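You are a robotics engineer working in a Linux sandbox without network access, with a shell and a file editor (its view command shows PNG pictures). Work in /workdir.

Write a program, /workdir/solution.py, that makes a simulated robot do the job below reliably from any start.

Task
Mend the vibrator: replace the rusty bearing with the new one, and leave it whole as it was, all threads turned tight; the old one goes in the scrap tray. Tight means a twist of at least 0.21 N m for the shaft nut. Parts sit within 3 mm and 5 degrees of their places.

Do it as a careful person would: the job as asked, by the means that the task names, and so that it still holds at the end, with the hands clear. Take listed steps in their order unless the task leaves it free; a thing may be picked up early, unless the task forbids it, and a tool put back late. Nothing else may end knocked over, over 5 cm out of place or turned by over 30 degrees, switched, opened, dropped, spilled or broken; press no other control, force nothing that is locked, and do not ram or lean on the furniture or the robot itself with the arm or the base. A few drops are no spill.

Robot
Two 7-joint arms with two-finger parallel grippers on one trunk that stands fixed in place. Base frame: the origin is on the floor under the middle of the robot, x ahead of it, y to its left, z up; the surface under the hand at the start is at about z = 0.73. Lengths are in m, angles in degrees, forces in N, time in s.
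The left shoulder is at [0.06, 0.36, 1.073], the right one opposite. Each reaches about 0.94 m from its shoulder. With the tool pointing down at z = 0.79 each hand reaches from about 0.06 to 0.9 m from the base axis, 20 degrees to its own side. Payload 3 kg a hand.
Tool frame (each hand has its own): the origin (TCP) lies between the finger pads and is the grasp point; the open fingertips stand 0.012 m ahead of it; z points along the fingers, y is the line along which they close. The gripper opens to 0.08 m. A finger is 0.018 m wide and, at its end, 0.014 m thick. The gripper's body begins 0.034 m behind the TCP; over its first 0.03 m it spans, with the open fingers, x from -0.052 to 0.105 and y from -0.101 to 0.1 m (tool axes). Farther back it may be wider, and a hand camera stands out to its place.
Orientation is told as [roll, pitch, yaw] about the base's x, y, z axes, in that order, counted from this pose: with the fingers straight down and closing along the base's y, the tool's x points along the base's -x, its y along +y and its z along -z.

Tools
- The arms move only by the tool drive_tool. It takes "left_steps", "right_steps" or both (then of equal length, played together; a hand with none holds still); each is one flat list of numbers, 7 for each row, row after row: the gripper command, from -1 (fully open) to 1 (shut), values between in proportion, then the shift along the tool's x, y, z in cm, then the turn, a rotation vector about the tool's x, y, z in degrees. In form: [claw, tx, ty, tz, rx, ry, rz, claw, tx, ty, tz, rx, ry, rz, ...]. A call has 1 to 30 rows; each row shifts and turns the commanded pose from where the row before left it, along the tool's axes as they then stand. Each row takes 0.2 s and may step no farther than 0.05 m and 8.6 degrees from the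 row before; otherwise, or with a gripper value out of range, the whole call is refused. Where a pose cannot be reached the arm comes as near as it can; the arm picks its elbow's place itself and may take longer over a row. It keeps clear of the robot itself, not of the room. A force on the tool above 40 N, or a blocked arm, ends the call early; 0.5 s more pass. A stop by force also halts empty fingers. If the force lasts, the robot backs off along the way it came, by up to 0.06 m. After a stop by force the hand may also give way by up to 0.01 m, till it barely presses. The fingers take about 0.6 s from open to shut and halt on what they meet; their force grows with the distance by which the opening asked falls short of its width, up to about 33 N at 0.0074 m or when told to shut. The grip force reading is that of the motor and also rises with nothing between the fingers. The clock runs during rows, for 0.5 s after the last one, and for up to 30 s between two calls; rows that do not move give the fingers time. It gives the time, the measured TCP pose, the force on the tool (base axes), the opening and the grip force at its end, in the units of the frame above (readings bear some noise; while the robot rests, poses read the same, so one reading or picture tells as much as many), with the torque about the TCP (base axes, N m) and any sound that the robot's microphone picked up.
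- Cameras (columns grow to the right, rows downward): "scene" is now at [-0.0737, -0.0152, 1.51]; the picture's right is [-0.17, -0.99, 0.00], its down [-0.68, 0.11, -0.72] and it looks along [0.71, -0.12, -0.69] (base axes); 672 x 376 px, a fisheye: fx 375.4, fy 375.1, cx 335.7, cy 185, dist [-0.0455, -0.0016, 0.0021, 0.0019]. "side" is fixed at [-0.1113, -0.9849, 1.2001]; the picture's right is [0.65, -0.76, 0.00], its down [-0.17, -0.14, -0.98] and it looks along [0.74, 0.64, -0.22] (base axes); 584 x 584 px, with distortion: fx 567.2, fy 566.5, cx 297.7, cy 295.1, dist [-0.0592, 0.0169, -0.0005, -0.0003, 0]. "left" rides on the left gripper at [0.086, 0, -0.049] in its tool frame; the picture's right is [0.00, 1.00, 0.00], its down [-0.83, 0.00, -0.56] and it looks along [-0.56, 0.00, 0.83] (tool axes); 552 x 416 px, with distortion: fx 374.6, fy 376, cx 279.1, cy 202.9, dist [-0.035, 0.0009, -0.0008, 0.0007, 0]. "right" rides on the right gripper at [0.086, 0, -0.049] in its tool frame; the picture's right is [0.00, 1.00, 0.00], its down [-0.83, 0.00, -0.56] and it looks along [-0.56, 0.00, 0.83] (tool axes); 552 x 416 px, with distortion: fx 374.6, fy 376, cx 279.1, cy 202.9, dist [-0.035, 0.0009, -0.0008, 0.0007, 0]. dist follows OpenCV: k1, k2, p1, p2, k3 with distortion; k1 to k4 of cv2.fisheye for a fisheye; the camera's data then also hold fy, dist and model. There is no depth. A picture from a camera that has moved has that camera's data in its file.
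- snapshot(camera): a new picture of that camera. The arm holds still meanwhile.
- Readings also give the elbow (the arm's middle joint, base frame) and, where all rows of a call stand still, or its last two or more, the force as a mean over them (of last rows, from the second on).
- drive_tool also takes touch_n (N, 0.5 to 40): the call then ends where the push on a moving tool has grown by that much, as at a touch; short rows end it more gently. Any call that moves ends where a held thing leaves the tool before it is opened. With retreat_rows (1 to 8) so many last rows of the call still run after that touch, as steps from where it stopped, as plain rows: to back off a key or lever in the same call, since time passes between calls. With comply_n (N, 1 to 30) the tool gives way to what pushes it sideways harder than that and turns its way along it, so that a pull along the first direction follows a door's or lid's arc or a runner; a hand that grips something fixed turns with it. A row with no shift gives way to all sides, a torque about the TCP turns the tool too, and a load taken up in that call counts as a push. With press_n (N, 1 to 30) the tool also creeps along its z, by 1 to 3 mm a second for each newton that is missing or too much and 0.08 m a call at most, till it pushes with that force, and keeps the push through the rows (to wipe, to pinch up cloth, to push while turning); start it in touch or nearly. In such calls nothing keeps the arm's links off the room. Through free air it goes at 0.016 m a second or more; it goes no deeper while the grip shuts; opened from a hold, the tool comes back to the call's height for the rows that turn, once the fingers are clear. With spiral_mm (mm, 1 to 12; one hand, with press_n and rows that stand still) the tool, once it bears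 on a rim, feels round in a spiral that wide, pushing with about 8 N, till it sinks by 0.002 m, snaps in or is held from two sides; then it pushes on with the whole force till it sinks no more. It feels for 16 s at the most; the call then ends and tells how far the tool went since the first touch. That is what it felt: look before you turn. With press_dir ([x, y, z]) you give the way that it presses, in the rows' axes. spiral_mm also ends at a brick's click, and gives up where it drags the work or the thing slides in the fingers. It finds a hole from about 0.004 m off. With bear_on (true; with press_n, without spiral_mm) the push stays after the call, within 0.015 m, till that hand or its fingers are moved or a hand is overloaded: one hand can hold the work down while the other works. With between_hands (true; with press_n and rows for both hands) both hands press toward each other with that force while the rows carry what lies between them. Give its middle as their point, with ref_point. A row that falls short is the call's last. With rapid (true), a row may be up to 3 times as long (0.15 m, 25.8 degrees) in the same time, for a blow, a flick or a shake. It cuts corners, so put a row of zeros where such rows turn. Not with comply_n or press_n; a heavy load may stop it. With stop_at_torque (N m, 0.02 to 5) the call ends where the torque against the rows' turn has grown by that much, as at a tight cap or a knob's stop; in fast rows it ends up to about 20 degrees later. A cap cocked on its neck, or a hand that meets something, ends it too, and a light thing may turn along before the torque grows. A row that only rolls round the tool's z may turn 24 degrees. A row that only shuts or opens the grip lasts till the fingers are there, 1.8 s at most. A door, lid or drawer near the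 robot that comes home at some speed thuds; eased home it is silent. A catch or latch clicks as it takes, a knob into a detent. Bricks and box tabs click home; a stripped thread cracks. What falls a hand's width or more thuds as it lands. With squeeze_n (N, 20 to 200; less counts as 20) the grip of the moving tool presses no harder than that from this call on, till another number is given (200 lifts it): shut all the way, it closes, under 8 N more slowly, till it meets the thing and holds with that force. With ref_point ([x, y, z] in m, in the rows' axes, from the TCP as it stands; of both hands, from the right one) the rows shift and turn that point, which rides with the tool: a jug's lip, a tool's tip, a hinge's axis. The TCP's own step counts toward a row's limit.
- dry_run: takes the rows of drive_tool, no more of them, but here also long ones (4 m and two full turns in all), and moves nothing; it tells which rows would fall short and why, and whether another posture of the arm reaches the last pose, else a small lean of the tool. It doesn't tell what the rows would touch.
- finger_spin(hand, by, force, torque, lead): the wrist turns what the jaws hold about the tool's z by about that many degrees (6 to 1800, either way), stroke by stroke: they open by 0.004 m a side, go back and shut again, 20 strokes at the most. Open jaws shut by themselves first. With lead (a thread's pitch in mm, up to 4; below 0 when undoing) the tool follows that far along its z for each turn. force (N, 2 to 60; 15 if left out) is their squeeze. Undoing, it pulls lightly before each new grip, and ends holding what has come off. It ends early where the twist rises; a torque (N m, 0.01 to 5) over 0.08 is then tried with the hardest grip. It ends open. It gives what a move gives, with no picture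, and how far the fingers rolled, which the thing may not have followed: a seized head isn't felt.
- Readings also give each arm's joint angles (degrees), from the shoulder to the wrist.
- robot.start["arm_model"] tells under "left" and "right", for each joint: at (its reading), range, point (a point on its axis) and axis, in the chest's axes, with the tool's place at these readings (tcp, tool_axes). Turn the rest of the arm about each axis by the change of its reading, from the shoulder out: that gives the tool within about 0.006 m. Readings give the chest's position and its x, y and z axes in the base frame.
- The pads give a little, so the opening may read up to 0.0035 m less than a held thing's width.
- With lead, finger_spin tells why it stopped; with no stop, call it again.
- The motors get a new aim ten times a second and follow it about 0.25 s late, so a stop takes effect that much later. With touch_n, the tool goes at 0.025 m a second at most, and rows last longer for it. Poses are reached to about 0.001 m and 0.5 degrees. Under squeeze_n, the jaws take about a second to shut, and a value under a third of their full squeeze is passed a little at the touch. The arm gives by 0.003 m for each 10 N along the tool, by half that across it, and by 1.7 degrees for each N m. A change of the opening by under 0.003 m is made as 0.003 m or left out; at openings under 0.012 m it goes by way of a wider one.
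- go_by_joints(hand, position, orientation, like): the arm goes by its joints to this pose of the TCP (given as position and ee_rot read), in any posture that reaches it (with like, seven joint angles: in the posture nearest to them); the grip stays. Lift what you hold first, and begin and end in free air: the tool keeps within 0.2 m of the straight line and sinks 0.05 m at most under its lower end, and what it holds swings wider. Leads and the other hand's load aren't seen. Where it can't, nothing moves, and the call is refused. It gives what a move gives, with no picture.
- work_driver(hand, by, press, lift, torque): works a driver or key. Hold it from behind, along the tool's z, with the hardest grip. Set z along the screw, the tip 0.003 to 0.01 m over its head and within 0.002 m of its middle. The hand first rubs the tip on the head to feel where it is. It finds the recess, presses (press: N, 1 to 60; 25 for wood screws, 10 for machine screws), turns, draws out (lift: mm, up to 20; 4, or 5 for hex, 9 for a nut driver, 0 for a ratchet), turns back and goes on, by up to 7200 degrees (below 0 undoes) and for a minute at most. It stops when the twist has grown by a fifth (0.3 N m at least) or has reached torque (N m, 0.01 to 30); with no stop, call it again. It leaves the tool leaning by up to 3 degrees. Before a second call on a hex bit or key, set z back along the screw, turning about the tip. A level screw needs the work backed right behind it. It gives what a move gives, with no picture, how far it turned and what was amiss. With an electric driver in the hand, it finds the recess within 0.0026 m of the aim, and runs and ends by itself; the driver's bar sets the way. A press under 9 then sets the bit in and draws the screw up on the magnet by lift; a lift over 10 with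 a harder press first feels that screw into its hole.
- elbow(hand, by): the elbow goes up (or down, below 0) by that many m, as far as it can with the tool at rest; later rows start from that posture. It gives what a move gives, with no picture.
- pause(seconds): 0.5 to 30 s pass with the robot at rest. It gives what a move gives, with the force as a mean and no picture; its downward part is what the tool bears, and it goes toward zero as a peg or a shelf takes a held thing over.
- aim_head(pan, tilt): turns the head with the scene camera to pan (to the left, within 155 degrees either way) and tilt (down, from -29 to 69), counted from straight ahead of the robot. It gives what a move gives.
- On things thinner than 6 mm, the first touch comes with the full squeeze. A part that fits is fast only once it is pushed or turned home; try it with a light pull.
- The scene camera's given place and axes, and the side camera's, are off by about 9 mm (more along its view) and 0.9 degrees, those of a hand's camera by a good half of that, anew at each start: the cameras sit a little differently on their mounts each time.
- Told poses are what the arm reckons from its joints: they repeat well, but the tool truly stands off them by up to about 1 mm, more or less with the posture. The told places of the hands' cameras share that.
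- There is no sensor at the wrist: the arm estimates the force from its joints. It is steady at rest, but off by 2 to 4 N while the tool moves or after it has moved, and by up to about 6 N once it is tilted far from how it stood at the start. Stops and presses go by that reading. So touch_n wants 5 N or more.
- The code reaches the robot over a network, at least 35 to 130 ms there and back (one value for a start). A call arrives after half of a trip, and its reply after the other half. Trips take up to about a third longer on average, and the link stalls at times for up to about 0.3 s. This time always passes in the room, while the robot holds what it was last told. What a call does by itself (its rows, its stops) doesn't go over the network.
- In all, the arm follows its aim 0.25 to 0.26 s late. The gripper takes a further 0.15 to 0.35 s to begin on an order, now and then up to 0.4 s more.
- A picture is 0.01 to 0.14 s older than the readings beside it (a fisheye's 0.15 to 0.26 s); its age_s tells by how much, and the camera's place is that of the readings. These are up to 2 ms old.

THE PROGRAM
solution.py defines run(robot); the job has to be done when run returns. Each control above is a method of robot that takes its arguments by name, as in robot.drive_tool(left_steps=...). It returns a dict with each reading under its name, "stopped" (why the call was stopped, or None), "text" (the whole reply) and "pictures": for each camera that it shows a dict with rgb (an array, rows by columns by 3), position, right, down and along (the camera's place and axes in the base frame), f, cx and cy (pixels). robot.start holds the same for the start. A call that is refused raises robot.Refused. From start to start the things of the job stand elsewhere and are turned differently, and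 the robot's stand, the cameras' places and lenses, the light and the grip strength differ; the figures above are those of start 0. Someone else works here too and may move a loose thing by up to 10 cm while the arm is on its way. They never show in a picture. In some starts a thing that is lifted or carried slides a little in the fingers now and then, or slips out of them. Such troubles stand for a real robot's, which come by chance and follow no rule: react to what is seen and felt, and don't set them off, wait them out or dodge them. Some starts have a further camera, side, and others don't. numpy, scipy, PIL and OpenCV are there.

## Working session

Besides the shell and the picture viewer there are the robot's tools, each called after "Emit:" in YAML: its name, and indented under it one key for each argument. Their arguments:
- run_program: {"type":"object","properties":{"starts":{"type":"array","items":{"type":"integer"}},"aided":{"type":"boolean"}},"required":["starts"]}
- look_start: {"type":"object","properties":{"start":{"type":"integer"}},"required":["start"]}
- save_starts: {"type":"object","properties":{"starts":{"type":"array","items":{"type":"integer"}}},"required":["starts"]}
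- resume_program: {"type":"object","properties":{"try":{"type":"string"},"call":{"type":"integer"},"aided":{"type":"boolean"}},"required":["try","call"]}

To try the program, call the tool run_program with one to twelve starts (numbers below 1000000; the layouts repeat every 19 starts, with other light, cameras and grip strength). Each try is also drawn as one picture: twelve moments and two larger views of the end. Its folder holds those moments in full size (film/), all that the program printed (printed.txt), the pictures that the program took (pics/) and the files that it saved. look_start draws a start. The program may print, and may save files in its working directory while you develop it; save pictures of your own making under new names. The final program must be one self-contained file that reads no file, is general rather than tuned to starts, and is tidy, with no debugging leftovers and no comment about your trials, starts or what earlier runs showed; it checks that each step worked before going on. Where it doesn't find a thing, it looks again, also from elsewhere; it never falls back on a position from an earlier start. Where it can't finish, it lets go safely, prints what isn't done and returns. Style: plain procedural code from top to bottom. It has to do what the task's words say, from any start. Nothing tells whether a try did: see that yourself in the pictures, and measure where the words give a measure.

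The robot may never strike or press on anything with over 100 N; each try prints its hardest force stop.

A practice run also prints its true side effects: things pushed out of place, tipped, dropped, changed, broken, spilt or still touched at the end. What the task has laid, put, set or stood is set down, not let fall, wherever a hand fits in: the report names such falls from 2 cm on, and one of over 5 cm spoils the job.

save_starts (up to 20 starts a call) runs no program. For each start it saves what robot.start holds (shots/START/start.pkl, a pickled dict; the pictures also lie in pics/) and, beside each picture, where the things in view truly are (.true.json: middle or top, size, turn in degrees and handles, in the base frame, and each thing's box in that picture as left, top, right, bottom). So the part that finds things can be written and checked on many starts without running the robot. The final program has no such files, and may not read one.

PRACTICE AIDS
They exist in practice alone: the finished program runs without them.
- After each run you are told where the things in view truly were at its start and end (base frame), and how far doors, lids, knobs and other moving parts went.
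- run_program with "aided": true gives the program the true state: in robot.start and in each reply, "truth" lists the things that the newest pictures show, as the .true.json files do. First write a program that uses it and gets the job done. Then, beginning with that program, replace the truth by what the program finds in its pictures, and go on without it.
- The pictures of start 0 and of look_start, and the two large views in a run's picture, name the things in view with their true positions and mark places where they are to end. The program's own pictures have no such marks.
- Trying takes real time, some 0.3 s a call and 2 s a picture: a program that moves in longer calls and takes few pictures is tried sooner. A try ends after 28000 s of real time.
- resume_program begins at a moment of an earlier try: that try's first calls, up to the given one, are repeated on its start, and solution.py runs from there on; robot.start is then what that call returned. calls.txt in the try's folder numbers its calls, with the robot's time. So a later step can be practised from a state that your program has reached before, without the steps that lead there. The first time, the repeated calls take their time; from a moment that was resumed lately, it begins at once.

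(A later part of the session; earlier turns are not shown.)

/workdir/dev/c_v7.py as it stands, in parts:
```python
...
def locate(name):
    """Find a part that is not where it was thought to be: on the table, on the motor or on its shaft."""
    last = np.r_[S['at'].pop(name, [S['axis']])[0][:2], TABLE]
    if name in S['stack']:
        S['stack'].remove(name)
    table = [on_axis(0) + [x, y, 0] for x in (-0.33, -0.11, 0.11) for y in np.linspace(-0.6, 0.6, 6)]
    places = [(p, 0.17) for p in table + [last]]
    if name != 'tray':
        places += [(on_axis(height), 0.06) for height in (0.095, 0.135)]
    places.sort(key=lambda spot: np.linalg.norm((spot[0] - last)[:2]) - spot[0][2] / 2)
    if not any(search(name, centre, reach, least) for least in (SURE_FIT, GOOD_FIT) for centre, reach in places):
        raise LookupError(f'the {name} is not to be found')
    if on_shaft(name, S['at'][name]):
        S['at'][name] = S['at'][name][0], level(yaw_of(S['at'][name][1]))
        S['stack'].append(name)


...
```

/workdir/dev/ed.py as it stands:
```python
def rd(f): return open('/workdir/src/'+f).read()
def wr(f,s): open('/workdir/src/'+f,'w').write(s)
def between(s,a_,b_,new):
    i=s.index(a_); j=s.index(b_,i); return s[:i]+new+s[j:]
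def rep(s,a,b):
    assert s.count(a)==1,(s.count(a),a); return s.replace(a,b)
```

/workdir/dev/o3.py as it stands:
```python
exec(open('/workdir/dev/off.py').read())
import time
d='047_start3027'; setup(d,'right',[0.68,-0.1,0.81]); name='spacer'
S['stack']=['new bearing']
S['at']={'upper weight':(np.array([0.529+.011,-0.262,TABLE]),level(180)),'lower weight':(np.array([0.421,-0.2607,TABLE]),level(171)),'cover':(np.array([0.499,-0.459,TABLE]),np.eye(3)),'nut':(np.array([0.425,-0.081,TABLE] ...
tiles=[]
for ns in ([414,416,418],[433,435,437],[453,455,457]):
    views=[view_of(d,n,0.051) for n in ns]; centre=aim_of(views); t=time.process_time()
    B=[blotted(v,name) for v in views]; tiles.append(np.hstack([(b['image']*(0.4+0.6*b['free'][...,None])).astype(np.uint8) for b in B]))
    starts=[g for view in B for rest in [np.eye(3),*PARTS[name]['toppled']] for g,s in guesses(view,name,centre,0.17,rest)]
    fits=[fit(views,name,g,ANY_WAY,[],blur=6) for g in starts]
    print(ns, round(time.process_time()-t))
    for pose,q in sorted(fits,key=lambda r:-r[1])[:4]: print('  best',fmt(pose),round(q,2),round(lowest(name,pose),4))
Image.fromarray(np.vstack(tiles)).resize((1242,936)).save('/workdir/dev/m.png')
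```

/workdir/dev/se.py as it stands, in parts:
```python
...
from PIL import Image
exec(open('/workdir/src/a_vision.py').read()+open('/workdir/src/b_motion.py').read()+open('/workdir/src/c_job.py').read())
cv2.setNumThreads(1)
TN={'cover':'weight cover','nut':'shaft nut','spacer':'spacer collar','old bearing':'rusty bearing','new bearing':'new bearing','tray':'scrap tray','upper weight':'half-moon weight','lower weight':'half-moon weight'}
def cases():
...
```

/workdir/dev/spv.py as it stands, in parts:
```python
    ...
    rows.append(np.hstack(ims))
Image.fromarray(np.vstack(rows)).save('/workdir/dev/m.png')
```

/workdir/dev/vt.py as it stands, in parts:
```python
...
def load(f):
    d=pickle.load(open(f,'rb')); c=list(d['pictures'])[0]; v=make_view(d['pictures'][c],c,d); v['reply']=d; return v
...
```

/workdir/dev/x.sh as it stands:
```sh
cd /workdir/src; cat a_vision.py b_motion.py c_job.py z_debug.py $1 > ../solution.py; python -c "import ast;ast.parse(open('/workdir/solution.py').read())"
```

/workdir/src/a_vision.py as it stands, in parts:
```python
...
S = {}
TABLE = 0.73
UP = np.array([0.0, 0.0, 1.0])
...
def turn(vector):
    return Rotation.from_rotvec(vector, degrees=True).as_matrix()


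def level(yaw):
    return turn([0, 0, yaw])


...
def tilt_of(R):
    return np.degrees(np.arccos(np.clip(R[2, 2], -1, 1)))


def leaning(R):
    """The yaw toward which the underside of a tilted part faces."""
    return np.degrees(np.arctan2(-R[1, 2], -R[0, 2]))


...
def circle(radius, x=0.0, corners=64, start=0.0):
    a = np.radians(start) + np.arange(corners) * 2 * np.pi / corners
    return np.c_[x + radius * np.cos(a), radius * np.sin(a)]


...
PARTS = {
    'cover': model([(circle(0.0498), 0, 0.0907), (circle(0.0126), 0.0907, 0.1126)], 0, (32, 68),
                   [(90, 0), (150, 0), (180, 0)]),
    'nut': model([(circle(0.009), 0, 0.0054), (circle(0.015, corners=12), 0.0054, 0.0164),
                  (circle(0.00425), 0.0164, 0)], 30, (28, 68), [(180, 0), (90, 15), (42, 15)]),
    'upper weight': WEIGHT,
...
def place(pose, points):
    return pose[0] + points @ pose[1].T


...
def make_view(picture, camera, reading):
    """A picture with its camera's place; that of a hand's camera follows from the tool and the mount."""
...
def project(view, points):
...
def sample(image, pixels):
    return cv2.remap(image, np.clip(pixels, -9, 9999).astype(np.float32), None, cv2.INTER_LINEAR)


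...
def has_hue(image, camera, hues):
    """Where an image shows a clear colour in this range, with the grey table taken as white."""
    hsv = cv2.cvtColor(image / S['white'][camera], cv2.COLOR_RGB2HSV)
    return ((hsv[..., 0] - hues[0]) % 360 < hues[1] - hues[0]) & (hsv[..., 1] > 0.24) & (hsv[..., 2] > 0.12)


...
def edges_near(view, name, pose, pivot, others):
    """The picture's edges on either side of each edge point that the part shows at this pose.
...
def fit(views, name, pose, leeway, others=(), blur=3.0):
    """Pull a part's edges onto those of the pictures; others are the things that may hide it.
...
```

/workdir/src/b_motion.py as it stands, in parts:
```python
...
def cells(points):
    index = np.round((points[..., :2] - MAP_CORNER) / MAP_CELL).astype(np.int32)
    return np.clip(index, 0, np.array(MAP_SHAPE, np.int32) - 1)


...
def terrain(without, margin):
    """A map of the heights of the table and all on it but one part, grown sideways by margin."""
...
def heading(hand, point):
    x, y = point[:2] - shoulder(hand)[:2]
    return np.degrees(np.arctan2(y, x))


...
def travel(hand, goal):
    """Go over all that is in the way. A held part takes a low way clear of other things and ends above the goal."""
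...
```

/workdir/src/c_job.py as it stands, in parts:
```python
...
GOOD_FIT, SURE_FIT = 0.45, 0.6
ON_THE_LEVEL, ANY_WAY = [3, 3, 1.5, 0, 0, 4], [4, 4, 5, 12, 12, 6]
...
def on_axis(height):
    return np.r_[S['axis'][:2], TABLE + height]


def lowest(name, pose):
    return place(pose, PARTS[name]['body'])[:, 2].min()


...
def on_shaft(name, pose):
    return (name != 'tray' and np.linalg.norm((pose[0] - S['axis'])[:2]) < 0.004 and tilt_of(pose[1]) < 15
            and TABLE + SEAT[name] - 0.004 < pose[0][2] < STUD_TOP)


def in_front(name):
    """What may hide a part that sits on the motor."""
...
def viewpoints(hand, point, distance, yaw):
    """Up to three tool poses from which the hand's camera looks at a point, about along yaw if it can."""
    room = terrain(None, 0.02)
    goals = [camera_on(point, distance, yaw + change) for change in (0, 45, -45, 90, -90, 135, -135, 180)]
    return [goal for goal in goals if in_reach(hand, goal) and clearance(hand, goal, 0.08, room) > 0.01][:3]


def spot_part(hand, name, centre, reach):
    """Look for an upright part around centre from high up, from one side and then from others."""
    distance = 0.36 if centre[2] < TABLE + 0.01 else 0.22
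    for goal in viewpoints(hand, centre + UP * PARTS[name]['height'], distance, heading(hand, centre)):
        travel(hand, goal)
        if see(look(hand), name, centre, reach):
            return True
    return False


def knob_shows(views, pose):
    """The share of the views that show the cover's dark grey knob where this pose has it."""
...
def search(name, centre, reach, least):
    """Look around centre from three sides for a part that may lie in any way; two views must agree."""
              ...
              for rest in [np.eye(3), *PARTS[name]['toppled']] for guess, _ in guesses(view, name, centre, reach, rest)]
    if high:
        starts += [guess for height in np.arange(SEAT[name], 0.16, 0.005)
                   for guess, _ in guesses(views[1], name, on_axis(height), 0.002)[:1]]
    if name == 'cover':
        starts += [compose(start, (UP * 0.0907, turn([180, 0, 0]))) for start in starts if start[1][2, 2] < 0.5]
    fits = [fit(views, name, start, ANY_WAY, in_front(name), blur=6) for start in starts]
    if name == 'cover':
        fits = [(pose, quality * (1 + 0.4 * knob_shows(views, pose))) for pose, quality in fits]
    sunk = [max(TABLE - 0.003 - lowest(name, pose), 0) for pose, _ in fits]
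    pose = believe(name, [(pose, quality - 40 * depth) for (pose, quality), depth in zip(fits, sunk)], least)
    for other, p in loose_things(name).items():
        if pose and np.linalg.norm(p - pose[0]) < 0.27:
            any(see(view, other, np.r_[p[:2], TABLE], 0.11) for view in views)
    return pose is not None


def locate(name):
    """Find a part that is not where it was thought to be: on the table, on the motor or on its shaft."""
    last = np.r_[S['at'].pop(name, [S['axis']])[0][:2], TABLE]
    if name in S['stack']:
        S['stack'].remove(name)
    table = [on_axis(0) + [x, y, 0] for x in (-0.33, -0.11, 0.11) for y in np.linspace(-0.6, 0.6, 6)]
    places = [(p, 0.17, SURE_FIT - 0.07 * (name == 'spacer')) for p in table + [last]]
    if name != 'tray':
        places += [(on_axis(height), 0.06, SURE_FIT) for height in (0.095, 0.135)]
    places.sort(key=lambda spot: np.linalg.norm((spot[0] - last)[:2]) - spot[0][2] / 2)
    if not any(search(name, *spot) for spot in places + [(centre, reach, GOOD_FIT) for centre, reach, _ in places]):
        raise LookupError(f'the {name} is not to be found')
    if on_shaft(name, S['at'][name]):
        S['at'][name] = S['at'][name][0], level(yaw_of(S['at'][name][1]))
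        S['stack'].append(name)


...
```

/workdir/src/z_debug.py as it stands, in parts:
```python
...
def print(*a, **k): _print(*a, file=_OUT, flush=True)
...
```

```bash
cd /workdir && python - <<'E'
exec(open('/workdir/dev/ed.py').read())
s=rd('a_vision.py')
s+='''

def all_round(views, name, pose, others):
    """A stricter measure of the fit, for a part that has no colour of its own to go by.

    Its edges must agree in every direction, so that no straight line passes for a rim seen edge-on.
    A coloured surround, as round the steel ring of a bearing, counts against it.
    """
    middle, scores = place(pose, UP * PARTS[name]['height'] / 2), [0, 0]
    for view in views:
        if edges := edges_near(view, name, pose, middle, others):
            peak, where, slopes, tolerance = edges
            agreement = (peak * np.exp(-0.5 * (where / tolerance) ** 2)).max(1)
            facing = (slopes[:, :3] @ view['axes'][:, :2] @ circle(1, corners=16).T) ** 4
            around = project(view, middle + circle(1.4 * PARTS[name]['radius']) @ view['axes'][:, :2].T)
            coloured = has_hue(sample(view['image'], around[None]), view['camera'], (0, 360))
            scores.append(min(agreement @ facing / facing.sum(0)) - 0.25 * coloured.mean())
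    return sorted(scores)[-2]
'''
wr('a_vision.py',s)
E
cat > dev/sr.py <<'E'
import sys; sys.argv=['x']; __name__='m'
exec(open('/workdir/dev/se.py').read())
cache={}; rows=[]
for d,grp in cases():
    e=grp[-1]; name=e['finds'][0][0]
    if len(grp)>3 or len(grp)<2 or name!='spacer': continue
    if d not in cache: cache={d:pickle.load(open(d+'/state.pkl','rb'))}
    st=cache[d]
    if 'leaflet' not in st: continue
    S.clear(); S.update(st); S.update(mount=dict(e['mount']),white=dict(e['white']),at=dict(e['at']),stack=list(e['stack']),axis=e['axis'],now=e['now'])
    views=[make_view(dict(g['picture'],rgb=np.array(Image.open(g['file']).convert('RGB'))),g['camera'],g['now']) for g in grp]
    tr=[t['centre'] for g in grp for t in g['now'].get('truth') or [] if t['name']==TN[name]]
    room=terrain(name,0); R=[]
    for pose,q in e['finds'][0][1]:
        pen=40*max(TABLE-0.003-lowest(name,pose),0)
        if '050' in d: q+=pen
        core=place(pose,PARTS[name]['core'])
        if q<0.35 or not(on_shaft(name,pose) or np.mean(core[:,2]<room[tuple(cells(core).T)]-0.003)<0.35): continue
        mid=place(pose,UP*0.006)
        R.append((all_round(views,name,pose,in_front(name))-pen,q,min([np.linalg.norm(mid-t) for t in tr],default=9),tilt_of(pose[1]),lowest(name,pose)))
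    if R: rows.append((*max(R),os.path.basename(d),e['n']))
for r in sorted(rows,reverse=True)[:62]: print('%.2f q %.2f err %.3f tilt %.0f low %.3f %s %d'%r)
E
python dev/sr.py
sed -i 's/^    for pose,q in sorted(fits,key=lambda r:-r\[1\])\[:4\]: print.*/    for pose,q in sorted(fits,key=lambda r:-all_round(views,name,r[0],[]))[:4]: print("  best",fmt(pose),round(q,2),round(all_round(views,name,pose,[]),2),round(lowest(name,pose),4))/' dev/o3.py; python dev/o3.py
```

```text
0.82 q 0.83 err 0.001 tilt 2 low 0.729 050_start2015 131
0.80 q 0.79 err 0.001 tilt 0 low 0.729 024_start126 240
0.80 q 0.84 err 0.001 tilt 1 low 0.730 050_start302 304
0.80 q 0.82 err 9.000 tilt 0 low 0.730 050_start302 334
0.80 q 0.80 err 0.001 tilt 0 low 0.729 027_start134 247
0.79 q 0.81 err 0.002 tilt 0 low 0.728 023_start8 228
0.79 q 0.81 err 0.001 tilt 0 low 0.730 024_start120 218
0.79 q 0.80 err 0.001 tilt 0 low 0.729 050_start3027 350
0.79 q 0.80 err 0.000 tilt 1 low 0.730 050_start3016 141
0.79 q 0.82 err 0.000 tilt 0 low 0.730 027_start135 138
0.78 q 0.78 err 0.001 tilt 1 low 0.729 050_start3027 368
0.77 q 0.79 err 0.001 tilt 0 low 0.730 037_start228 220
0.77 q 0.78 err 0.002 tilt 0 low 0.729 024_start119 233
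0.76 q 0.78 err 0.001 tilt 1 low 0.730 037_start235 236
0.76 q 0.77 err 0.002 tilt 0 low 0.729 022_start12 306
0.76 q 0.77 err 0.001 tilt 0 low 0.730 022_start14 268
0.75 q 0.76 err 0.001 tilt 0 low 0.730 050_start301 138
0.73 q 0.76 err 0.002 tilt 26 low 0.730 050_start3027 338
0.72 q 0.80 err 9.000 tilt 0 low 0.728 022_start8 161
0.72 q 0.74 err 9.000 tilt 1 low 0.730 050_start2015 242
0.72 q 0.74 err 9.000 tilt 1 low 0.729 050_start303 356
0.71 q 0.75 err 0.001 tilt 1 low 0.730 050_start3027 214
0.71 q 0.73 err 0.000 tilt 0 low 0.730 037_start230 223
0.71 q 0.72 err 0.001 tilt 1 low 0.730 050_start2015 303
0.69 q 0.75 err 0.001 tilt 1 low 0.730 050_start303 236
0.67 q 0.71 err 9.000 tilt 1 low 0.729 050_start303 255
0.67 q 0.67 err 0.001 tilt 0 low 0.729 023_start8 212
0.63 q 0.81 err 0.000 tilt 1 low 0.741 050_start3027 195
0.61 q 0.64 err 0.000 tilt 1 low 0.730 036_start223 202
0.48 q 0.63 err 9.000 tilt 12 low 0.734 050_start304 293
0.46 q 0.50 err 9.000 tilt 5 low 0.733 050_start304 217
0.46 q 0.64 err 9.000 tilt 6 low 0.738 050_start304 179
0.45 q 0.63 err 9.000 tilt 27 low 0.736 050_start304 257
0.45 q 0.57 err 9.000 tilt 26 low 0.731 050_start304 269
0.44 q 0.64 err 9.000 tilt 18 low 0.732 050_start304 243
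0.44 q 0.67 err 9.000 tilt 29 low 0.737 050_start304 165
0.43 q 0.63 err 9.000 tilt 142 low 0.733 050_start304 281
0.40 q 0.63 err 9.000 tilt 35 low 0.736 050_start304 200
0.39 q 0.59 err 9.000 tilt 22 low 0.834 050_start302 322
0.39 q 0.52 err 0.290 tilt 14 low 0.832 050_start302 270
0.37 q 0.55 err 0.519 tilt 22 low 0.833 050_start301 245
0.37 q 0.52 err 0.469 tilt 13 low 0.834 050_start303 372
0.37 q 0.52 err 0.387 tilt 20 low 0.833 050_start2015 259
0.36 q 0.57 err 9.000 tilt 23 low 0.737 050_start304 351
0.36 q 0.51 err 0.139 tilt 16 low 0.833 050_start3027 326
0.35 q 0.58 err 1.152 tilt 22 low 0.833 050_start3016 250
0.34 q 0.48 err 0.123 tilt 14 low 0.831 031_start188 379
0.34 q 0.48 err 0.139 tilt 21 low 0.832 050_start3027 332
0.34 q 0.50 err 0.124 tilt 10 low 0.833 031_start188 419
0.33 q 0.49 err 0.122 tilt 14 low 0.831 031_start188 346
0.33 q 0.47 err 1.150 tilt 20 low 0.833 050_start3016 256
0.33 q 0.52 err 0.124 tilt 16 low 0.832 031_start188 335
0.33 q 0.55 err 0.272 tilt 25 low 0.737 050_start3027 142
0.33 q 0.51 err 0.123 tilt 16 low 0.831 031_start188 408
0.32 q 0.49 err 0.122 tilt 15 low 0.831 031_start188 454
0.31 q 0.50 err 0.123 tilt 14 low 0.831 031_start188 436
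0.30 q 0.49 err 0.125 tilt 13 low 0.834 031_start188 365
0.29 q 0.44 err 0.340 tilt 10 low 0.832 050_start3027 177
0.29 q 0.47 err 0.123 tilt 14 low 0.831 031_start188 397
0.28 q 0.47 err 9.000 tilt 21 low 0.833 050_start302 328
0.28 q 0.41 err 0.339 tilt 17 low 0.838 050_start3027 189
0.27 q 0.37 err 0.247 tilt 27 low 0.727 050_start302 298
mount misfit 5.221722848260113e-05
[414, 416, 418] 67
  best [578.6, -234.6, 743.0] lean 4 tilt 89.3 0.56 0.34 0.729
  best [578.6, -234.6, 743.0] lean 4 tilt 89.4 0.56 0.34 0.729
  best [566.7, -235.5, 743.1] lean -176 tilt 90.5 0.55 0.33 0.729
  best [566.7, -235.5, 743.1] lean -176 tilt 90.6 0.54 0.33 0.729
[433, 435, 437] 67
  best [567.0, -235.8, 742.2] lean -178 tilt 89.0 0.56 0.53 0.7282
  best [567.0, -235.8, 742.1] lean -178 tilt 89.0 0.58 0.51 0.7281
  best [578.9, -235.5, 742.5] lean 2 tilt 91.1 0.57 0.5 0.7283
  best [579.0, -235.5, 742.4] lean 2 tilt 91.0 0.56 0.49 0.7282
[453, 455, 457] 72
  best [731.3, -401.7, 726.3] lean -68 tilt 18.2 0.12 0.12 0.722
  best [731.1, -393.3, 730.7] lean 33 tilt 18.4 0.12 0.1 0.7263
  best [733.8, -389.6, 729.3] lean 47 tilt 24.7 0.12 0.1 0.7235
  best [723.2, -429.8, 728.9] lean 77 tilt 22.3 0.13 0.1 0.7236
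```

```bash
cd /workdir && python - <<'E'
exec(open('/workdir/dev/ed.py').read())
s=rd('c_job.py')
s=rep(s,"""        fits = [(pose, quality * (1 + 0.4 * knob_shows(views, pose))) for pose, quality in fits]
""","""        fits = [(pose, quality * (1 + 0.4 * knob_shows(views, pose))) for pose, quality in fits]
    if name == 'spacer':
        fits = [(pose, 0.1 + all_round(views, name, pose, in_front(name))) for pose, _ in fits]
""")
s=between(s,"    places = [(p, 0.17, SURE_FIT - 0.07","        raise LookupError(f'the {name} is not to be found')","""    places = [(p, 0.17) for p in table + [last]]
    if name != 'tray':
        places += [(on_axis(height), 0.06) for height in (0.095, 0.135)]
    places.sort(key=lambda spot: np.linalg.norm((spot[0] - last)[:2]) - spot[0][2] / 2)
    if not any(search(name, *spot, least) for least in (SURE_FIT, GOOD_FIT) for spot in places):
""")
s=rep(s,"""    for goal in viewpoints(hand, centre + UP * PARTS[name]['height'], distance, heading(hand, centre)):
        travel(hand, goal)
""","""    yaw = heading(hand, centre)
    aims = [centre + level(yaw) @ [-short, 0, PARTS[name]['height']] for short in (0, 0.04, 0.08)]
    for goal in [goal for aim in aims for goal in viewpoints(hand, aim, distance, yaw)][:3]:
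        travel(hand, goal)
""")
s=rep(s,'''"""Look for an upright part around centre from high up, from one side and then from others."""''',
'''"""Look for an upright part around centre from high up, from several sides, or from short of it if it is far."""''')
wr('c_job.py',s)
E
diff <(cat dev/c_v7.py) src/c_job.py; grep -n "find cover\|mount\|survey" runs/050_start305/trace.txt | head; sh dev/x.sh /workdir/dev/drop3.py; cat dev/x.sh
```

```text
165c165
<     """Look for an upright part around centre from high up, from one side and then from others."""
---
>     """Look for an upright part around centre from high up, from several sides, or from short of it if it is far."""
167c167,169
<     for goal in viewpoints(hand, centre + UP * PARTS[name]['height'], distance, heading(hand, centre)):
---
>     yaw = heading(hand, centre)
>     aims = [centre + level(yaw) @ [-short, 0, PARTS[name]['height']] for short in (0, 0.04, 0.08)]
>     for goal in [goal for aim in aims for goal in viewpoints(hand, aim, distance, yaw)][:3]:
184a187,198
> def blotted(view, name):
>     """The view without the motor, the leaflet and the other parts, whose edges outshine those of a plain part."""
>     room, leaflet, free = terrain(name, 0), grown(S['leaflet'], 0.016) > 0, view['free'].copy()
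>     taken = leaflet | (room > TABLE + 0.002)
>     ground = np.argwhere(taken) * MAP_CELL + MAP_CORNER
>     feet, tops = (project(view, np.c_[ground, heights[taken]]).round().astype(int).tolist()
>                   for heights in (np.full(MAP_SHAPE, TABLE), np.where(leaflet, TABLE, room)))
>     for foot, top in zip(feet, tops):
>         cv2.line(free, foot, top, 0, 9)
>     return dict(view, free=free)
> 
> 
198,199c212,213
<     starts = [guess for view in views for rest in [np.eye(3), *PARTS[name]['toppled']]
<               for guess, _ in guesses(view, name, centre, reach, rest)]
---
>     starts = [guess for view in views + [blotted(view, name) for view in views if not high]
>               for rest in [np.eye(3), *PARTS[name]['toppled']] for guess, _ in guesses(view, name, centre, reach, rest)]
208c222,225
<     pose = believe(name, fits, least)
---
>     if name == 'spacer':
>         fits = [(pose, 0.1 + all_round(views, name, pose, in_front(name))) for pose, _ in fits]
>     sunk = [max(TABLE - 0.003 - lowest(name, pose), 0) for pose, _ in fits]
>     pose = believe(name, [(pose, quality - 40 * depth) for (pose, quality), depth in zip(fits, sunk)], least)
225c242
<     if not any(search(name, centre, reach, least) for least in (SURE_FIT, GOOD_FIT) for centre, reach in places):
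---
>     if not any(search(name, *spot, least) for least in (SURE_FIT, GOOD_FIT) for spot in places):
557,558c574,575
<     The twist that the arm tells is noisy, so a moderate one counts only if the nut's corners
<     begin to ride out of the grooves of the pads.
---
>     The twist that the arm tells is noisy, so it is counted from that of the first five turns, in which the nut
>     runs free. A moderate one counts only if the nut's corners begin to ride out of the grooves of the pads.
564,565c581,586
<         twists, gaps = [], []
<         while wrist_yaw(hand, S['aim'][hand]) > low + 1:
---
>         borne = 0
>         while (left := wrist_yaw(hand, S['aim'][hand]) - low) > 1:
>             if borne < 0.1:
>                 rows = rolls(hand, min(3 - left, 0), 22.5 if stroke < 7 else 8)
>                 drive(hand, rows + still(hand, 2), stop_at_torque=0.25)
>                 twists, gaps = [], []
568c589,590
<             idle += twists[:len(idle) == stroke]
---
>             if stroke < 7:
>                 idle.append(twists[-1])
575,578d596
<             if borne < 0.1:
<                 left = low - wrist_yaw(hand, S['aim'][hand])
<                 drive(hand, rolls(hand, left, 22.5 if stroke < 6 else 8) + still(hand, 2), stop_at_torque=0.25)
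<                 twists, gaps = [], []
808c826
<     if pose is None or np.linalg.norm(pose[0] - S['home'][name][0]) > 0.004:
---
>     if pose is None or np.linalg.norm(pose[0] - S['home'][name][0]) > 0.003:
3:#3 [9] survey<run<_run<run aim_head {'pan': 0, 'tilt': 47} 
4:#4 [10] survey<run<_run<run pause {'seconds': 0.5} 
5:#5 [10] look<survey<run<_run PIC scene
10:#7 [14] look<use<survey<run PIC right
12:#9 [16] look<use<survey<run PIC right
14:#11 [20] look<use<survey<run PIC right
16:#13 [23] look<use<survey<run PIC right
18:#15 [26] look<use<survey<run PIC right
20:#17 [28] look<use<survey<run PIC right
21:      mount right 0.04 [ 4.8 -5.  -4.5] [-0.33  0.34 -0.43]
cd /workdir/src; cat a_vision.py b_motion.py c_job.py z_debug.py $1 > ../solution.py; python -c "import ast;ast.parse(open('/workdir/solution.py').read())"
```

Emit:
run_program:
  starts: [305,303,304,306,307,308,309,310]
  aided: true

```text
start 305: the program ran to its end; ended at 914 s after 420 calls; force stops 0; side effects: none; picture: runs/051_start305/film.png
truly, at the start (base frame, m): new bearing middle [0.78, 0.12, 0.74], turned 162.0 degrees; weight cover middle [0.73, 0.0, 0.867], turned -90.0 degrees; scrap tray top [0.753, 0.285, 0.734], turned -86.0 degrees
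truly, at the end (base frame, m): new bearing middle [0.73, 0.001, 0.827], turned 90.0 degrees; half-moon weight middle [0.719, 0.001, 0.855], turned -92.0 degrees; weight cover middle [0.73, 0.0, 0.867], turned -90.0 degrees; rusty bearing middle [0.748, 0.278, 0.744], turned -51.0 degrees; scrap tray top [0.753, 0.285, 0.734], turned -86.0 degrees

start 303: the program ran to its end; ended at 805 s after 392 calls; force stops 0; side effects: none; picture: runs/051_start303/film.png
truly, at the start (base frame, m): new bearing middle [0.55, 0.001, 0.74], turned 73.0 degrees; weight cover middle [0.68, -0.05, 0.867], turned -90.0 degrees; scrap tray top [0.753, 0.133, 0.734], turned -23.0 degrees
truly, at the end (base frame, m): new bearing middle [0.681, -0.05, 0.827], turned 90.0 degrees; half-moon weight middle [0.669, -0.049, 0.855], turned -92.0 degrees; weight cover middle [0.68, -0.05, 0.867], turned -90.0 degrees; rusty bearing middle [0.76, 0.134, 0.744], turned -78.0 degrees; scrap tray top [0.753, 0.133, 0.734], turned -23.0 degrees

start 304: the program ran to its end; ended at 2769 s after 535 calls; force stops 1, the hardest at 40 N; side effects: vb collar on the floor; picture: runs/051_start304/film.png
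truly, at the start (base frame, m): new bearing middle [0.436, -0.072, 0.74], turned -19.0 degrees; weight cover middle [0.73, -0.15, 0.867], turned -90.0 degrees; scrap tray top [0.778, 0.143, 0.734], turned -102.0 degrees
truly, at the end (base frame, m): new bearing middle [0.437, -0.071, 0.74], turned -19.0 degrees; half-moon weight middle [0.669, -0.361, 0.736], turned -90.0 degrees; half-moon weight middle [0.489, -0.319, 0.736], turned -98.0 degrees; shaft nut middle [0.44, -0.22, 0.738], turned -83.0 degrees; weight cover middle [0.541, -0.519, 0.786], turned -90.0 degrees; rusty bearing middle [0.729, -0.15, 0.827], turned -90.0 degrees; scrap tray top [0.778, 0.143, 0.734], turned -102.0 degrees

start 306: the program ran to its end; ended at 1355 s after 497 calls; force stops 0; side effects: none; picture: runs/051_start306/film.png
truly, at the start (base frame, m): new bearing middle [0.627, 0.071, 0.74], turned 32.0 degrees; weight cover middle [0.78, -0.1, 0.867], turned -90.0 degrees; scrap tray top [0.827, 0.173, 0.734], turned -60.0 degrees
truly, at the end (base frame, m): new bearing middle [0.78, -0.099, 0.827], turned 90.0 degrees; spacer collar middle [0.78, -0.1, 0.843], turned -22.0 degrees; half-moon weight middle [0.769, -0.1, 0.855], turned -92.0 degrees; half-moon weight middle [0.769, -0.1, 0.867], turned -91.0 degrees; shaft nut middle [0.78, -0.1, 0.881], turned -129.0 degrees; weight cover middle [0.78, -0.1, 0.867], turned -89.0 degrees; rusty bearing middle [0.822, 0.19, 0.744], turned -109.0 degrees; scrap tray top [0.827, 0.173, 0.734], turned -60.0 degrees

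start 307: the program ran to its end; ended at 723 s after 300 calls; force stops 0; side effects: none; picture: runs/051_start307/film.png
truly, at the start (base frame, m): new bearing middle [0.567, 0.204, 0.74], turned -171.0 degrees; weight cover middle [0.68, -0.05, 0.867], turned -90.0 degrees; scrap tray top [0.725, 0.236, 0.734], turned -51.0 degrees; leaflet middle [0.884, -0.447, 0.863], turned -100.0 degrees
truly, at the end (base frame, m): new bearing middle [0.679, -0.05, 0.827], turned -90.0 degrees; half-moon weight middle [0.469, -0.121, 0.736], turned -90.0 degrees; half-moon weight middle [0.529, -0.219, 0.736], turned -90.0 degrees; shaft nut middle [0.421, -0.221, 0.738], turned -83.0 degrees; weight cover middle [0.501, -0.421, 0.786], turned -91.0 degrees; rusty bearing middle [0.725, 0.229, 0.744], turned -120.0 degrees; scrap tray top [0.725, 0.236, 0.734], turned -51.0 degrees

start 308: the program ran to its end; ended at 1378 s after 535 calls; force stops 0; side effects: none; picture: runs/051_start308/film.png
truly, at the start (base frame, m): new bearing middle [0.585, 0.317, 0.74], turned 173.0 degrees; weight cover middle [0.68, 0.0, 0.867], turned -90.0 degrees; scrap tray top [0.922, 0.176, 0.734], turned -68.0 degrees; leaflet middle [0.886, -0.171, 0.863], turned -100.0 degrees
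truly, at the end (base frame, m): new bearing middle [0.68, 0.001, 0.827], turned 90.0 degrees; spacer collar middle [0.68, 0.0, 0.843], turned -168.0 degrees; half-moon weight middle [0.669, 0.001, 0.855], turned -92.0 degrees; weight cover middle [0.68, 0.0, 0.867], turned -86.0 degrees; rusty bearing middle [0.906, 0.176, 0.744], turned -106.0 degrees; scrap tray top [0.922, 0.176, 0.734], turned -68.0 degrees

start 309: the program ran to its end; ended at 912 s after 317 calls; force stops 0; side effects: none; picture: runs/051_start309/film.png
truly, at the start (base frame, m): new bearing middle [0.58, -0.026, 0.74], turned 153.0 degrees; weight cover middle [0.68, -0.2, 0.867], turned -90.0 degrees; scrap tray top [0.765, 0.101, 0.734], turned -102.0 degrees
truly, at the end (base frame, m): new bearing middle [0.679, -0.2, 0.827], turned 90.0 degrees; spacer collar middle [0.776, -0.473, 0.743], turned -23.0 degrees; half-moon weight middle [0.41, -0.12, 0.736], turned -90.0 degrees; half-moon weight middle [0.41, -0.24, 0.736], turned -90.0 degrees; shaft nut middle [0.439, -0.359, 0.738], turned -179.0 degrees; weight cover middle [0.5, -0.561, 0.786], turned -90.0 degrees; rusty bearing middle [0.77, 0.092, 0.744], turned -140.0 degrees; scrap tray top [0.765, 0.101, 0.734], turned -102.0 degrees

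start 310: the program ran to its end; ended at 6351 s after 1265 calls; force stops 0; side effects: none; picture: runs/051_start310/film.png
truly, at the start (base frame, m): new bearing middle [0.553, 0.088, 0.74], turned -109.0 degrees; weight cover middle [0.68, -0.1, 0.867], turned -90.0 degrees; scrap tray top [0.917, 0.103, 0.734], turned -51.0 degrees
truly, at the end (base frame, m): new bearing middle [0.68, -0.1, 0.827], turned -89.0 degrees; half-moon weight middle [0.649, -0.32, 0.736], turned -90.0 degrees; half-moon weight middle [0.37, -0.12, 0.736], turned -93.0 degrees; shaft nut middle [0.481, -0.185, 0.738], turned -72.0 degrees; weight cover middle [0.499, -0.461, 0.786], turned -90.0 degrees; rusty bearing middle [0.902, 0.114, 0.744], turned -85.0 degrees; scrap tray top [0.917, 0.103, 0.734], turned -51.0 degrees
```

```bash
cd /workdir; for s in 304 307 309 310; do echo "=== $s"; grep -E "DROP|Trouble|Giving|Traceback|Error|mended|== (locate|drag|restage)|T spacer|find spacer" runs/051_start$s/trace.txt | grep -v "NONE" | cut -c1-200 | tail -n 28; done
```

```text
=== 304
        T spacer collar [0.73, -0.15, 0.843] -90.0 0
      find spacer [730.0, -150.3, 837.3] yaw 179.7 tilt 0.0 q 0.93 [] 
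DROP spacer r=0.057 h=0.132 [ 0.696 -0.104  0.862]
Trouble with the spacer: induced.
== locate ['spacer']
      find spacer [443.1, -71.9, 739.0] yaw -2.5 tilt 27.7 q 0.59 | [440.1, -72.7, 737.6] yaw -2.9 tilt 3.2 q 0.55 [np.float64(0.55), np.float64(0.54), np.float64(0.54), np.float64(0.53)] TAKEN [438.5
== restage ['spacer']
== drag_clear ['spacer']
Trouble with the spacer: stopped in row 3 (right hand): the force on the tool passed its limit at 40 N (the readings are from after the stop).
== locate ['spacer']
Giving up: the spacer is not to be found. Not done: take off (spacer), take off (old bearing), scrap (old bearing), put on (new bearing), put on (spacer), put on (lower weight), put on (upper weight),
=== 307
Trouble with the lower weight: stopped in row 13 (right hand): the held thing left the tool.
== locate ['lower weight']
== restage ['lower weight']
      find spacer [680.3, -50.6, 837.8] yaw -0.2 tilt 0.0 q 0.90 [] 
DROP spacer r=0.056 h=0.132 [ 0.635 -0.018  0.862]
Trouble with the spacer: induced.
== locate ['spacer']
        T spacer collar [0.433, -0.055, 0.736] 70.0 180
      find spacer [432.9, -54.9, 729.5] yaw -127.1 tilt 0.6 q 0.87 | [628.5, -64.3, 729.5] yaw -0.4 tilt 8.6 q 0.44 [np.float64(0.44), np.float64(0.38), np.float64(0.34), np.float64(0.33)] 
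== restage ['spacer']
      find spacer [433.8, -55.2, 729.9] yaw -126.9 tilt 0.0 q 0.69 [0.19] 
        T spacer collar [0.419, -0.019, 0.754] 70.0 180
        T spacer collar [0.419, -0.019, 0.736] 70.0 180
      find spacer [419.2, -19.5, 730.4] yaw -126.8 tilt 0.0 q 0.67 [] 
Trouble with the old bearing: stopped in row 11 (right hand): the held thing left the tool.
== locate ['old bearing']
      find spacer [418.8, -19.1, 730.3] yaw -126.7 tilt 0.0 q 0.83 [] 
== restage ['old bearing']
== restage ['new bearing']
      find spacer [419.0, -19.4, 730.1] yaw 0.1 tilt 0.0 q 0.71 [] 
DROP spacer r=0.075 h=0.102 [ 0.619 -0.007  0.832]
Trouble with the spacer: induced.
== locate ['spacer']
        T spacer collar [0.619, -0.007, 0.744] -28.0 0
      find spacer [618.9, -7.5, 737.8] yaw 101.2 tilt 0.7 q 0.83 | [622.5, -8.9, 738.2] yaw 147.6 tilt 26.2 q 0.54 [np.float64(0.54), np.float64(0.27), np.float64(0.27), np.float64(0.26)] 
== restage ['spacer']
== drag_clear ['spacer']
Giving up: no hand can get at the spacer. Not done: put on (spacer), put on (lower weight), put on (upper weight), true up (upper weight), put on (nut), true up (nut), put on (cover).
=== 309
      find spacer [679.6, -199.2, 836.8] yaw -0.0 tilt 0.0 q 0.94 [] 
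DROP spacer r=0.250 h=0.018 [ 0.477 -0.052  0.748]
Trouble with the spacer: induced.
== locate ['spacer']
        T spacer collar [0.483, -0.055, 0.736] -90.0 0
      find spacer [482.3, -55.1, 729.6] yaw -119.1 tilt 1.3 q 0.83 | [589.1, -26.6, 740.8] yaw -168.6 tilt 48.5 q 0.63 [np.float64(0.63), np.float64(0.57), np.float64(0.56), np.float64(0.55)] 
== restage ['spacer']
      find spacer [482.5, -54.6, 729.6] yaw 0.1 tilt 0.0 q 0.69 [] 
        T spacer collar [0.658, -0.681, 0.755] -87.0 0
        T spacer collar [0.659, -0.681, 0.736] -87.0 0
      find spacer [658.5, -680.6, 730.2] yaw -0.1 tilt 0.0 q 0.73 [] 
== restage ['new bearing']
      find spacer [658.4, -680.4, 728.9] yaw 0.1 tilt 0.0 q 0.86 [] 
DROP spacer r=0.057 h=0.158 [ 0.68  -0.256  0.888]
Trouble with the spacer: induced.
== locate ['spacer']
        T spacer collar [0.748, -0.509, 0.736] 89.0 180
      find spacer [747.2, -508.8, 730.1] yaw 22.6 tilt 1.0 q 0.76 | [743.0, -511.7, 729.8] yaw 69.4 tilt 21.3 q 0.44 [np.float64(0.44), np.float64(0.32), np.float64(0.27), np.float64(0.24)] 
== restage ['spacer']
      find spacer [747.4, -508.6, 729.7] yaw 22.9 tilt 0.0 q 0.67 [] 
DROP spacer r=0.316 h=0.076 [ 0.748 -0.508  0.806]
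Trouble with the spacer: induced.
== locate ['spacer']
        T spacer collar [0.776, -0.473, 0.743] -23.0 90
      find spacer [773.6, -478.4, 742.5] yaw 69.1 tilt 89.6 q 0.66 | [778.1, -467.4, 742.7] yaw -114.3 tilt 90.3 q 0.66 [np.float64(0.66), np.float64(0.5), np.float64(0.44), np.float64(0.37)] 
== restage ['spacer']
== drag_clear ['spacer']
Giving up: no hand can get at the spacer. Not done: put on (spacer), put on (lower weight), put on (upper weight), true up (upper weight), put on (nut), true up (nut), put on (cover).
=== 310
        T spacer collar [0.579, -0.025, 0.743] -10.0 90
      find spacer [678.6, -101.0, 839.6] yaw -1.1 tilt 22.6 q 0.46 | [681.3, -98.1, 833.9] yaw -2.7 tilt 30.6 q 0.43 [np.float64(0.43), np.float64(0.32), np.float64(0.3), np.float64(0.28)] 
== restage ['spacer']
      find spacer [678.2, -98.8, 829.8] yaw -2.1 tilt 0.0 q 0.54 [0.31] TAKEN [680.3, -102.7, 834.7] yaw -1.1 tilt 0.0
      find spacer [680.0, -101.9, 832.3] yaw 1.5 tilt 0.0 q 0.47 [0.35] 
Trouble with the spacer: the fingers missed the spacer.
== locate ['spacer']
      find spacer [440.8, -220.6, 735.5] yaw 81.0 tilt 6.1 q 0.56 | [575.7, -42.2, 744.0] yaw 96.0 tilt 74.6 q 0.31 [np.float64(0.31), np.float64(0.2), np.float64(0.2), np.float64(0.19)] TAKEN [441.0,
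== restage ['spacer']
      find spacer [438.9, -222.9, 738.3] yaw 0.1 tilt 0.0 q 0.46 [0.2] 
DROP spacer r=0.221 h=0.018 [ 0.476 -0.184  0.748]
Trouble with the spacer: induced.
== locate ['spacer']
      find spacer [480.9, -186.0, 734.0] yaw -0.5 tilt 5.1 q 0.54 | [476.4, -182.8, 744.4] yaw -20.8 tilt 128.6 q 0.40 [np.float64(0.4), np.float64(0.39), np.float64(0.3), np.float64(0.29)] 
== restage ['spacer']
Trouble with the spacer: the spacer is no longer where it was.
== locate ['spacer']
      find spacer [481.1, -185.8, 734.2] yaw 0.4 tilt 4.3 q 0.57 | [483.3, -186.1, 735.5] yaw 116.3 tilt 37.0 q 0.44 [np.float64(0.44), np.float64(0.41), np.float64(0.4), np.float64(0.4)] 
Trouble with the spacer: the spacer is no longer where it was.
== locate ['spacer']
      find spacer [481.3, -185.7, 733.6] yaw -1.0 tilt 4.5 q 0.54 | [476.1, -184.2, 744.1] yaw -36.8 tilt 129.2 q 0.40 [np.float64(0.4), np.float64(0.4), np.float64(0.39), np.float64(0.37)] 
Trouble with the spacer: the spacer is no longer where it was.
== locate ['spacer']
      find spacer [480.9, -185.8, 734.3] yaw 0.4 tilt 4.2 q 0.57 | [483.5, -186.2, 735.8] yaw 172.8 tilt 40.0 q 0.42 [np.float64(0.42), np.float64(0.42), np.float64(0.39), np.float64(0.38)] 
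Trouble with the spacer: the spacer is no longer where it was.
== locate ['spacer']
Trouble with the spacer: the right arm fell short.
Giving up: the spacer gives too much trouble. Not done: put on (spacer), put on (lower weight), put on (upper weight), true up (upper weight), put on (nut), true up (nut), put on (cover).
```

```bash
cd /workdir && for d in runs/04[0-7]* runs/039*; do [ -f $d/printed.txt ] && echo "$(basename $d): $(grep -h 'Trouble\|Giving' $d/printed.txt | sed -e 's/Trouble with the //' -e 's/stopped in row [0-9]* ([a-z]* hand): //' -e 's/the held thing left the tool/SLIP/' | cut -c1-50 | tr '\n' ' ')"; done | grep -v ": $"; ls runs | cut -c1-3 | uniq -c | tail -14; grep -n "== search\|find spacer\|DROP\|T spacer" runs/051_start310/trace.txt | cut -c1-220 | head -40
```

```text
042_start1000: old bearing: SLIP. 
042_start1001: new bearing: SLIP. new bearing: the fingers missed the new bearing. 
042_start1005: nut: SLIP. cover: the force on the tool passed its limit at 4 
042_start1007: lower weight: the fingers missed the lower weight. 
042_start1008: nut: the force on the tool passed its limit at 40  
042_start1009: nut: the fingers missed the nut. 
042_start1010: cover: SLIP. 
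043_start2015: new bearing: the left arm fell short. nut: the nut is not in its place. 
043_start2017: spacer: the fingers missed the spacer. 
043_start2018: spacer: the fingers missed the spacer. 
043_start2019: new bearing: SLIP. nut: SLIP. cover: it is not clear how the cover lies in the f 
043_start2021: upper weight: SLIP. spacer: the fingers missed the spacer. 
047_start3015: nut: the force on the tool passed its limit at 40  old bearing: the fingers missed the old bearing. 
047_start3016: nut: the nut is not in its place. nut: the nut is not in its place. 
047_start3026: spacer: SLIP. spacer: SLIP. spacer: SLIP. 
047_start3027: nut: SLIP. spacer: SLIP. old bearing: SLIP. old bearing: the left arm fell short. new bearing: SLIP. spacer: SLIP. Giving up: no hand can get at the spacer. Not done 
047_start3029: old bearing: the fingers missed the old bearing. 
      1 038
      1 039
      1 040
      1 041
     12 042
     12 043
      1 044
      1 045
      1 046
     12 047
      1 048
      1 049
      8 050
      8 051
124:        T spacer collar [0.68, -0.1, 0.843] -90.0 0
173:      find spacer [679.9, -100.0, 837.3] yaw 179.5 tilt 0.0 q 0.89 [] 
181:== search ['spacer', 0.06, 0.6]
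184:        T spacer collar [0.68, -0.099, 0.843] -86.0 0
189:      find spacer [679.8, -99.6, 837.0] yaw -0.0 tilt 0.5 q 0.68 | [684.7, -97.2, 841.2] yaw -0.2 tilt 28.6 q 0.52 [np.float64(0.52), np.float64(0.44), np.float64(0.3), np.float64(0.27)] 
198:      find spacer [679.8, -99.6, 837.5] yaw 0.1 tilt 0.0 q 0.88 [] 
207:DROP spacer r=0.056 h=0.132 [ 0.634 -0.067  0.862]
213:== search ['spacer', 0.17, 0.6]
220:      find spacer [556.6, 92.5, 740.9] yaw -2.9 tilt 26.1 q 0.51 | [554.5, 85.2, 739.2] yaw -3.3 tilt 5.5 q 0.48 [np.float64(0.48), np.float64(0.44), np.float64(0.44), np.float64(0.41)] NONE
221:== search ['spacer', 0.06, 0.6]
228:      find spacer [680.6, -102.9, 834.7] yaw 2.1 tilt 16.0 q 0.37 | [657.7, -106.6, 873.8] yaw -3.0 tilt 16.9 q 0.28 [np.float64(0.28), np.float64(0.28), np.float64(0.28), np.float64(0.27)] NONE
229:== search ['spacer', 0.06, 0.6]
236:      find spacer [683.7, -98.7, 830.9] yaw -2.4 tilt 17.0 q 0.43 | [686.3, -96.1, 831.0] yaw -125.5 tilt 46.3 q 0.35 [np.float64(0.35), np.float64(0.33), np.float64(0.29), np.float64(0.22)] NONE
237:== search ['spacer', 0.17, 0.6]
244:      find spacer [560.1, 91.9, 737.0] yaw -3.4 tilt 26.9 q 0.54 | [557.9, 87.4, 737.2] yaw 1.1 tilt 16.4 q 0.50 [np.float64(0.5), np.float64(0.48), np.float64(0.46), np.float64(0.44)] NONE
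245:== search ['spacer', 0.17, 0.6]
252:      find spacer [440.6, -219.2, 734.6] yaw 0.9 tilt 5.7 q 0.56 | [439.4, -217.3, 734.8] yaw -10.1 tilt 30.2 q 0.43 [np.float64(0.43), np.float64(0.25), np.float64(0.24), np.float64(0.23)] NONE
253:== search ['spacer', 0.17, 0.6]
260:      find spacer [896.4, 108.7, 737.3] yaw 3.2 tilt 39.4 q 0.27 | [825.9, -117.0, 742.9] yaw 15.5 tilt 80.4 q 0.25 [np.float64(0.25), np.float64(0.23), np.float64(0.23), np.float64(0.2)] NONE
261:== search ['spacer', 0.17, 0.6]
268:      find spacer [839.0, -113.9, 743.4] yaw 119.2 tilt 63.3 q 0.35 | [890.6, -333.0, 747.8] yaw 39.9 tilt 88.0 q 0.34 [np.float64(0.34), np.float64(0.28), np.float64(0.27), np.float64(0.25)] NONE
269:== search ['spacer', 0.17, 0.6]
272:        T spacer collar [0.315, 0.187, 0.736] 53.0 180
277:      find spacer [315.4, 187.1, 729.1] yaw 0.8 tilt 1.0 q 0.75 | [319.1, 190.6, 729.9] yaw -138.4 tilt 31.2 q 0.24 [np.float64(0.24), np.float64(0.22), np.float64(0.2), np.float64(0.16)] 
285:      find spacer [314.6, 187.5, 729.7] yaw 1.2 tilt 0.0 q 0.52 [] 
294:DROP spacer r=0.283 h=0.018 [0.421 0.012 0.748]
300:== search ['spacer', 0.17, 0.6]
307:      find spacer [409.8, 17.1, 729.3] yaw 161.6 tilt 0.6 q 0.82 | [559.2, 88.9, 737.2] yaw -173.5 tilt 16.0 q 0.51 [np.float64(0.51), np.float64(0.48), np.float64(0.46), np.float64(0.46)] 
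317:      find spacer [409.5, 17.4, 729.6] yaw -0.2 tilt 0.0 q 0.69 [0.22] 
324:        T spacer collar [0.439, -0.021, 0.753] 48.0 180
330:      find spacer [438.9, -20.5, 729.9] yaw 0.3 tilt 0.0 q 0.71 [] 
447:      find spacer [439.1, -20.4, 729.6] yaw 0.5 tilt 0.0 q 0.68 [0.22] 
454:DROP spacer r=0.131 h=0.018 [ 0.574 -0.022  0.748]
460:== search ['spacer', 0.17, 0.6]
464:        T spacer collar [0.579, -0.025, 0.743] -10.0 90
470:      find spacer [577.0, -23.5, 737.2] yaw 28.5 tilt 24.2 q 0.31 | [585.1, -28.4, 740.0] yaw 147.3 tilt 80.8 q 0.30 [np.float64(0.3), np.float64(0.3), np.float64(0.29), np.float64(0.29)] NONE
471:== search ['spacer', 0.06, 0.6]
478:      find spacer [682.2, -101.5, 836.1] yaw -1.5 tilt 16.3 q 0.45 | [681.7, -98.1, 832.8] yaw -1.7 tilt 31.6 q 0.44 [np.float64(0.44), np.float64(0.36), np.float64(0.34), np.float64(0.28)] NONE
479:== search ['spacer', 0.06, 0.6]
486:      find spacer [680.7, -99.5, 829.6] yaw -0.4 tilt 15.8 q 0.45 | [685.9, -99.8, 829.3] yaw -156.1 tilt 42.3 q 0.44 [np.float64(0.44), np.float64(0.35), np.float64(0.24), np.float64(0.22)] NONE
```

```bash
cd /workdir && sed -n 460,470p runs/051_start310/trace.txt | cut -c1-120; cat > dev/spw.py <<'E'
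import sys; ARG=sys.argv[1:]; sys.argv=['x']; __name__='m'
exec(open('/workdir/dev/se.py').read().replace('0[235]*',ARG[0]))
rows=[]
for d,grp in cases():
    e=grp[-1]
    if e['finds'][0][0]!='spacer': continue
    tr=[t for g in grp for t in g['now'].get('truth') or [] if t['name']=='spacer collar' and t.get('tilt')==90]
    if not tr or len(rows)>=int(ARG[1]): continue
    st=pickle.load(open(d+'/state.pkl','rb'))
    S.clear(); S.update(st); S.update(mount=dict(e['mount']),white=dict(e['white']),at=dict(e['at']),stack=list(e['stack']),axis=e['axis'],now=e['now'])
    views=[make_view(dict(g['picture'],rgb=np.array(Image.open(g['file']).convert('RGB'))),g['camera'],g['now']) for g in grp]
    ims=[]; mid=np.array(tr[0]['centre'])
    best=[]
    for yaw in range(0,180,10):
        R=level(yaw)@turn([0,90,0]); pose,q=fit(views,'spacer',(mid-R[:,2]*0.006,R),ANY_WAY,[],blur=3)
        best.append((all_round(views,'spacer',pose,[]),q,pose))
    a,q,pose=max(best,key=lambda r:r[0]+r[1]); print(d,e['n'],tr[0]['centre'],tr[0]['yaw'],round(a,2),round(q,2),pose[0].round(4),round(tilt_of(pose[1])),round(leaning(pose[1])), [round(fit([v],'spacer',pose,[0.01]*6)[1],2) for v in views])
    for v in views:
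        c=project(v,mid).round().astype(int); im=np.pad(v['rgb'],((50,50),(50,50),(0,0)))
        c=np.clip(c,0,[551,415]); ims.append(cv2.resize(im[c[1]:c[1]+100,c[0]:c[0]+100],(300,300),interpolation=cv2.INTER_CUBIC))
    while len(ims)<3: ims.append(np.zeros_like(ims[0]))
    rows.append(np.hstack(ims))
Image.fromarray(np.vstack(rows)).save('/workdir/dev/m.png')
E
python dev/spw.py '051_start3[01][09]' 5
```

```text
== search ['spacer', 0.17, 0.6]
#320 [837] follow<follow<travel<search r n=29  p [0.5292, 0.0085, 0.9461] e [-0.1, -0.1, -35.8] F [0.4, -1.5, -0.5] Mz -
#321 [837] look<search<<genexpr><locate PIC right
        T new bearing [0.68, -0.099, 0.827] -90.0 0
        T spacer collar [0.579, -0.025, 0.743] -10.0 90
        T rusty bearing [0.902, 0.114, 0.744] -85.0 0
#322 [839] follow<follow<travel<search r n=9  p [0.5126, -0.0609, 0.946] e [-0.3, 0.0, 9.2] F [-1.1, 0.3, -0.1] Mz -0.04
#323 [839] look<search<<genexpr><locate PIC right
#324 [842] follow<follow<travel<search r n=9  p [0.5497, -0.1216, 0.9465] e [-0.1, 0.1, 54.2] F [-0.1, 0.1, -1.8] Mz -0.
#325 [842] look<search<<genexpr><locate PIC right
      find spacer [577.0, -23.5, 737.2] yaw 28.5 tilt 24.2 q 0.31 | [585.1, -28.4, 740.0] yaw 147.3 tilt 80.8 q 0.30 [np
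/workdir/runs/051_start309 315 [0.776, -0.473, 0.743] -23.0 0.54 0.6 [ 0.7741 -0.478   0.7419] 88 -111 [0.74, 0.49, 0.6]
/workdir/runs/051_start310 325 [0.579, -0.025, 0.743] -10.0 0.37 0.44 [ 0.578  -0.0315  0.7427] 90 -100 [0.46, 0.43, 0.44]
/workdir/runs/051_start310 331 [0.579, -0.025, 0.743] -10.0 0.38 0.42 [ 0.5785 -0.0304  0.7406] 90 -99 [0.0, 0.42, 0.51]
/workdir/runs/051_start310 337 [0.579, -0.025, 0.743] -10.0 0.44 0.47 [ 0.5782 -0.0307  0.7421] 90 -99 [0.0, 0.47, 0.53]
/workdir/runs/051_start310 343 [0.579, -0.025, 0.743] -10.0 0.39 0.45 [ 0.5778 -0.0316  0.7431] 91 -100 [0.44, 0.6, 0.43]
```

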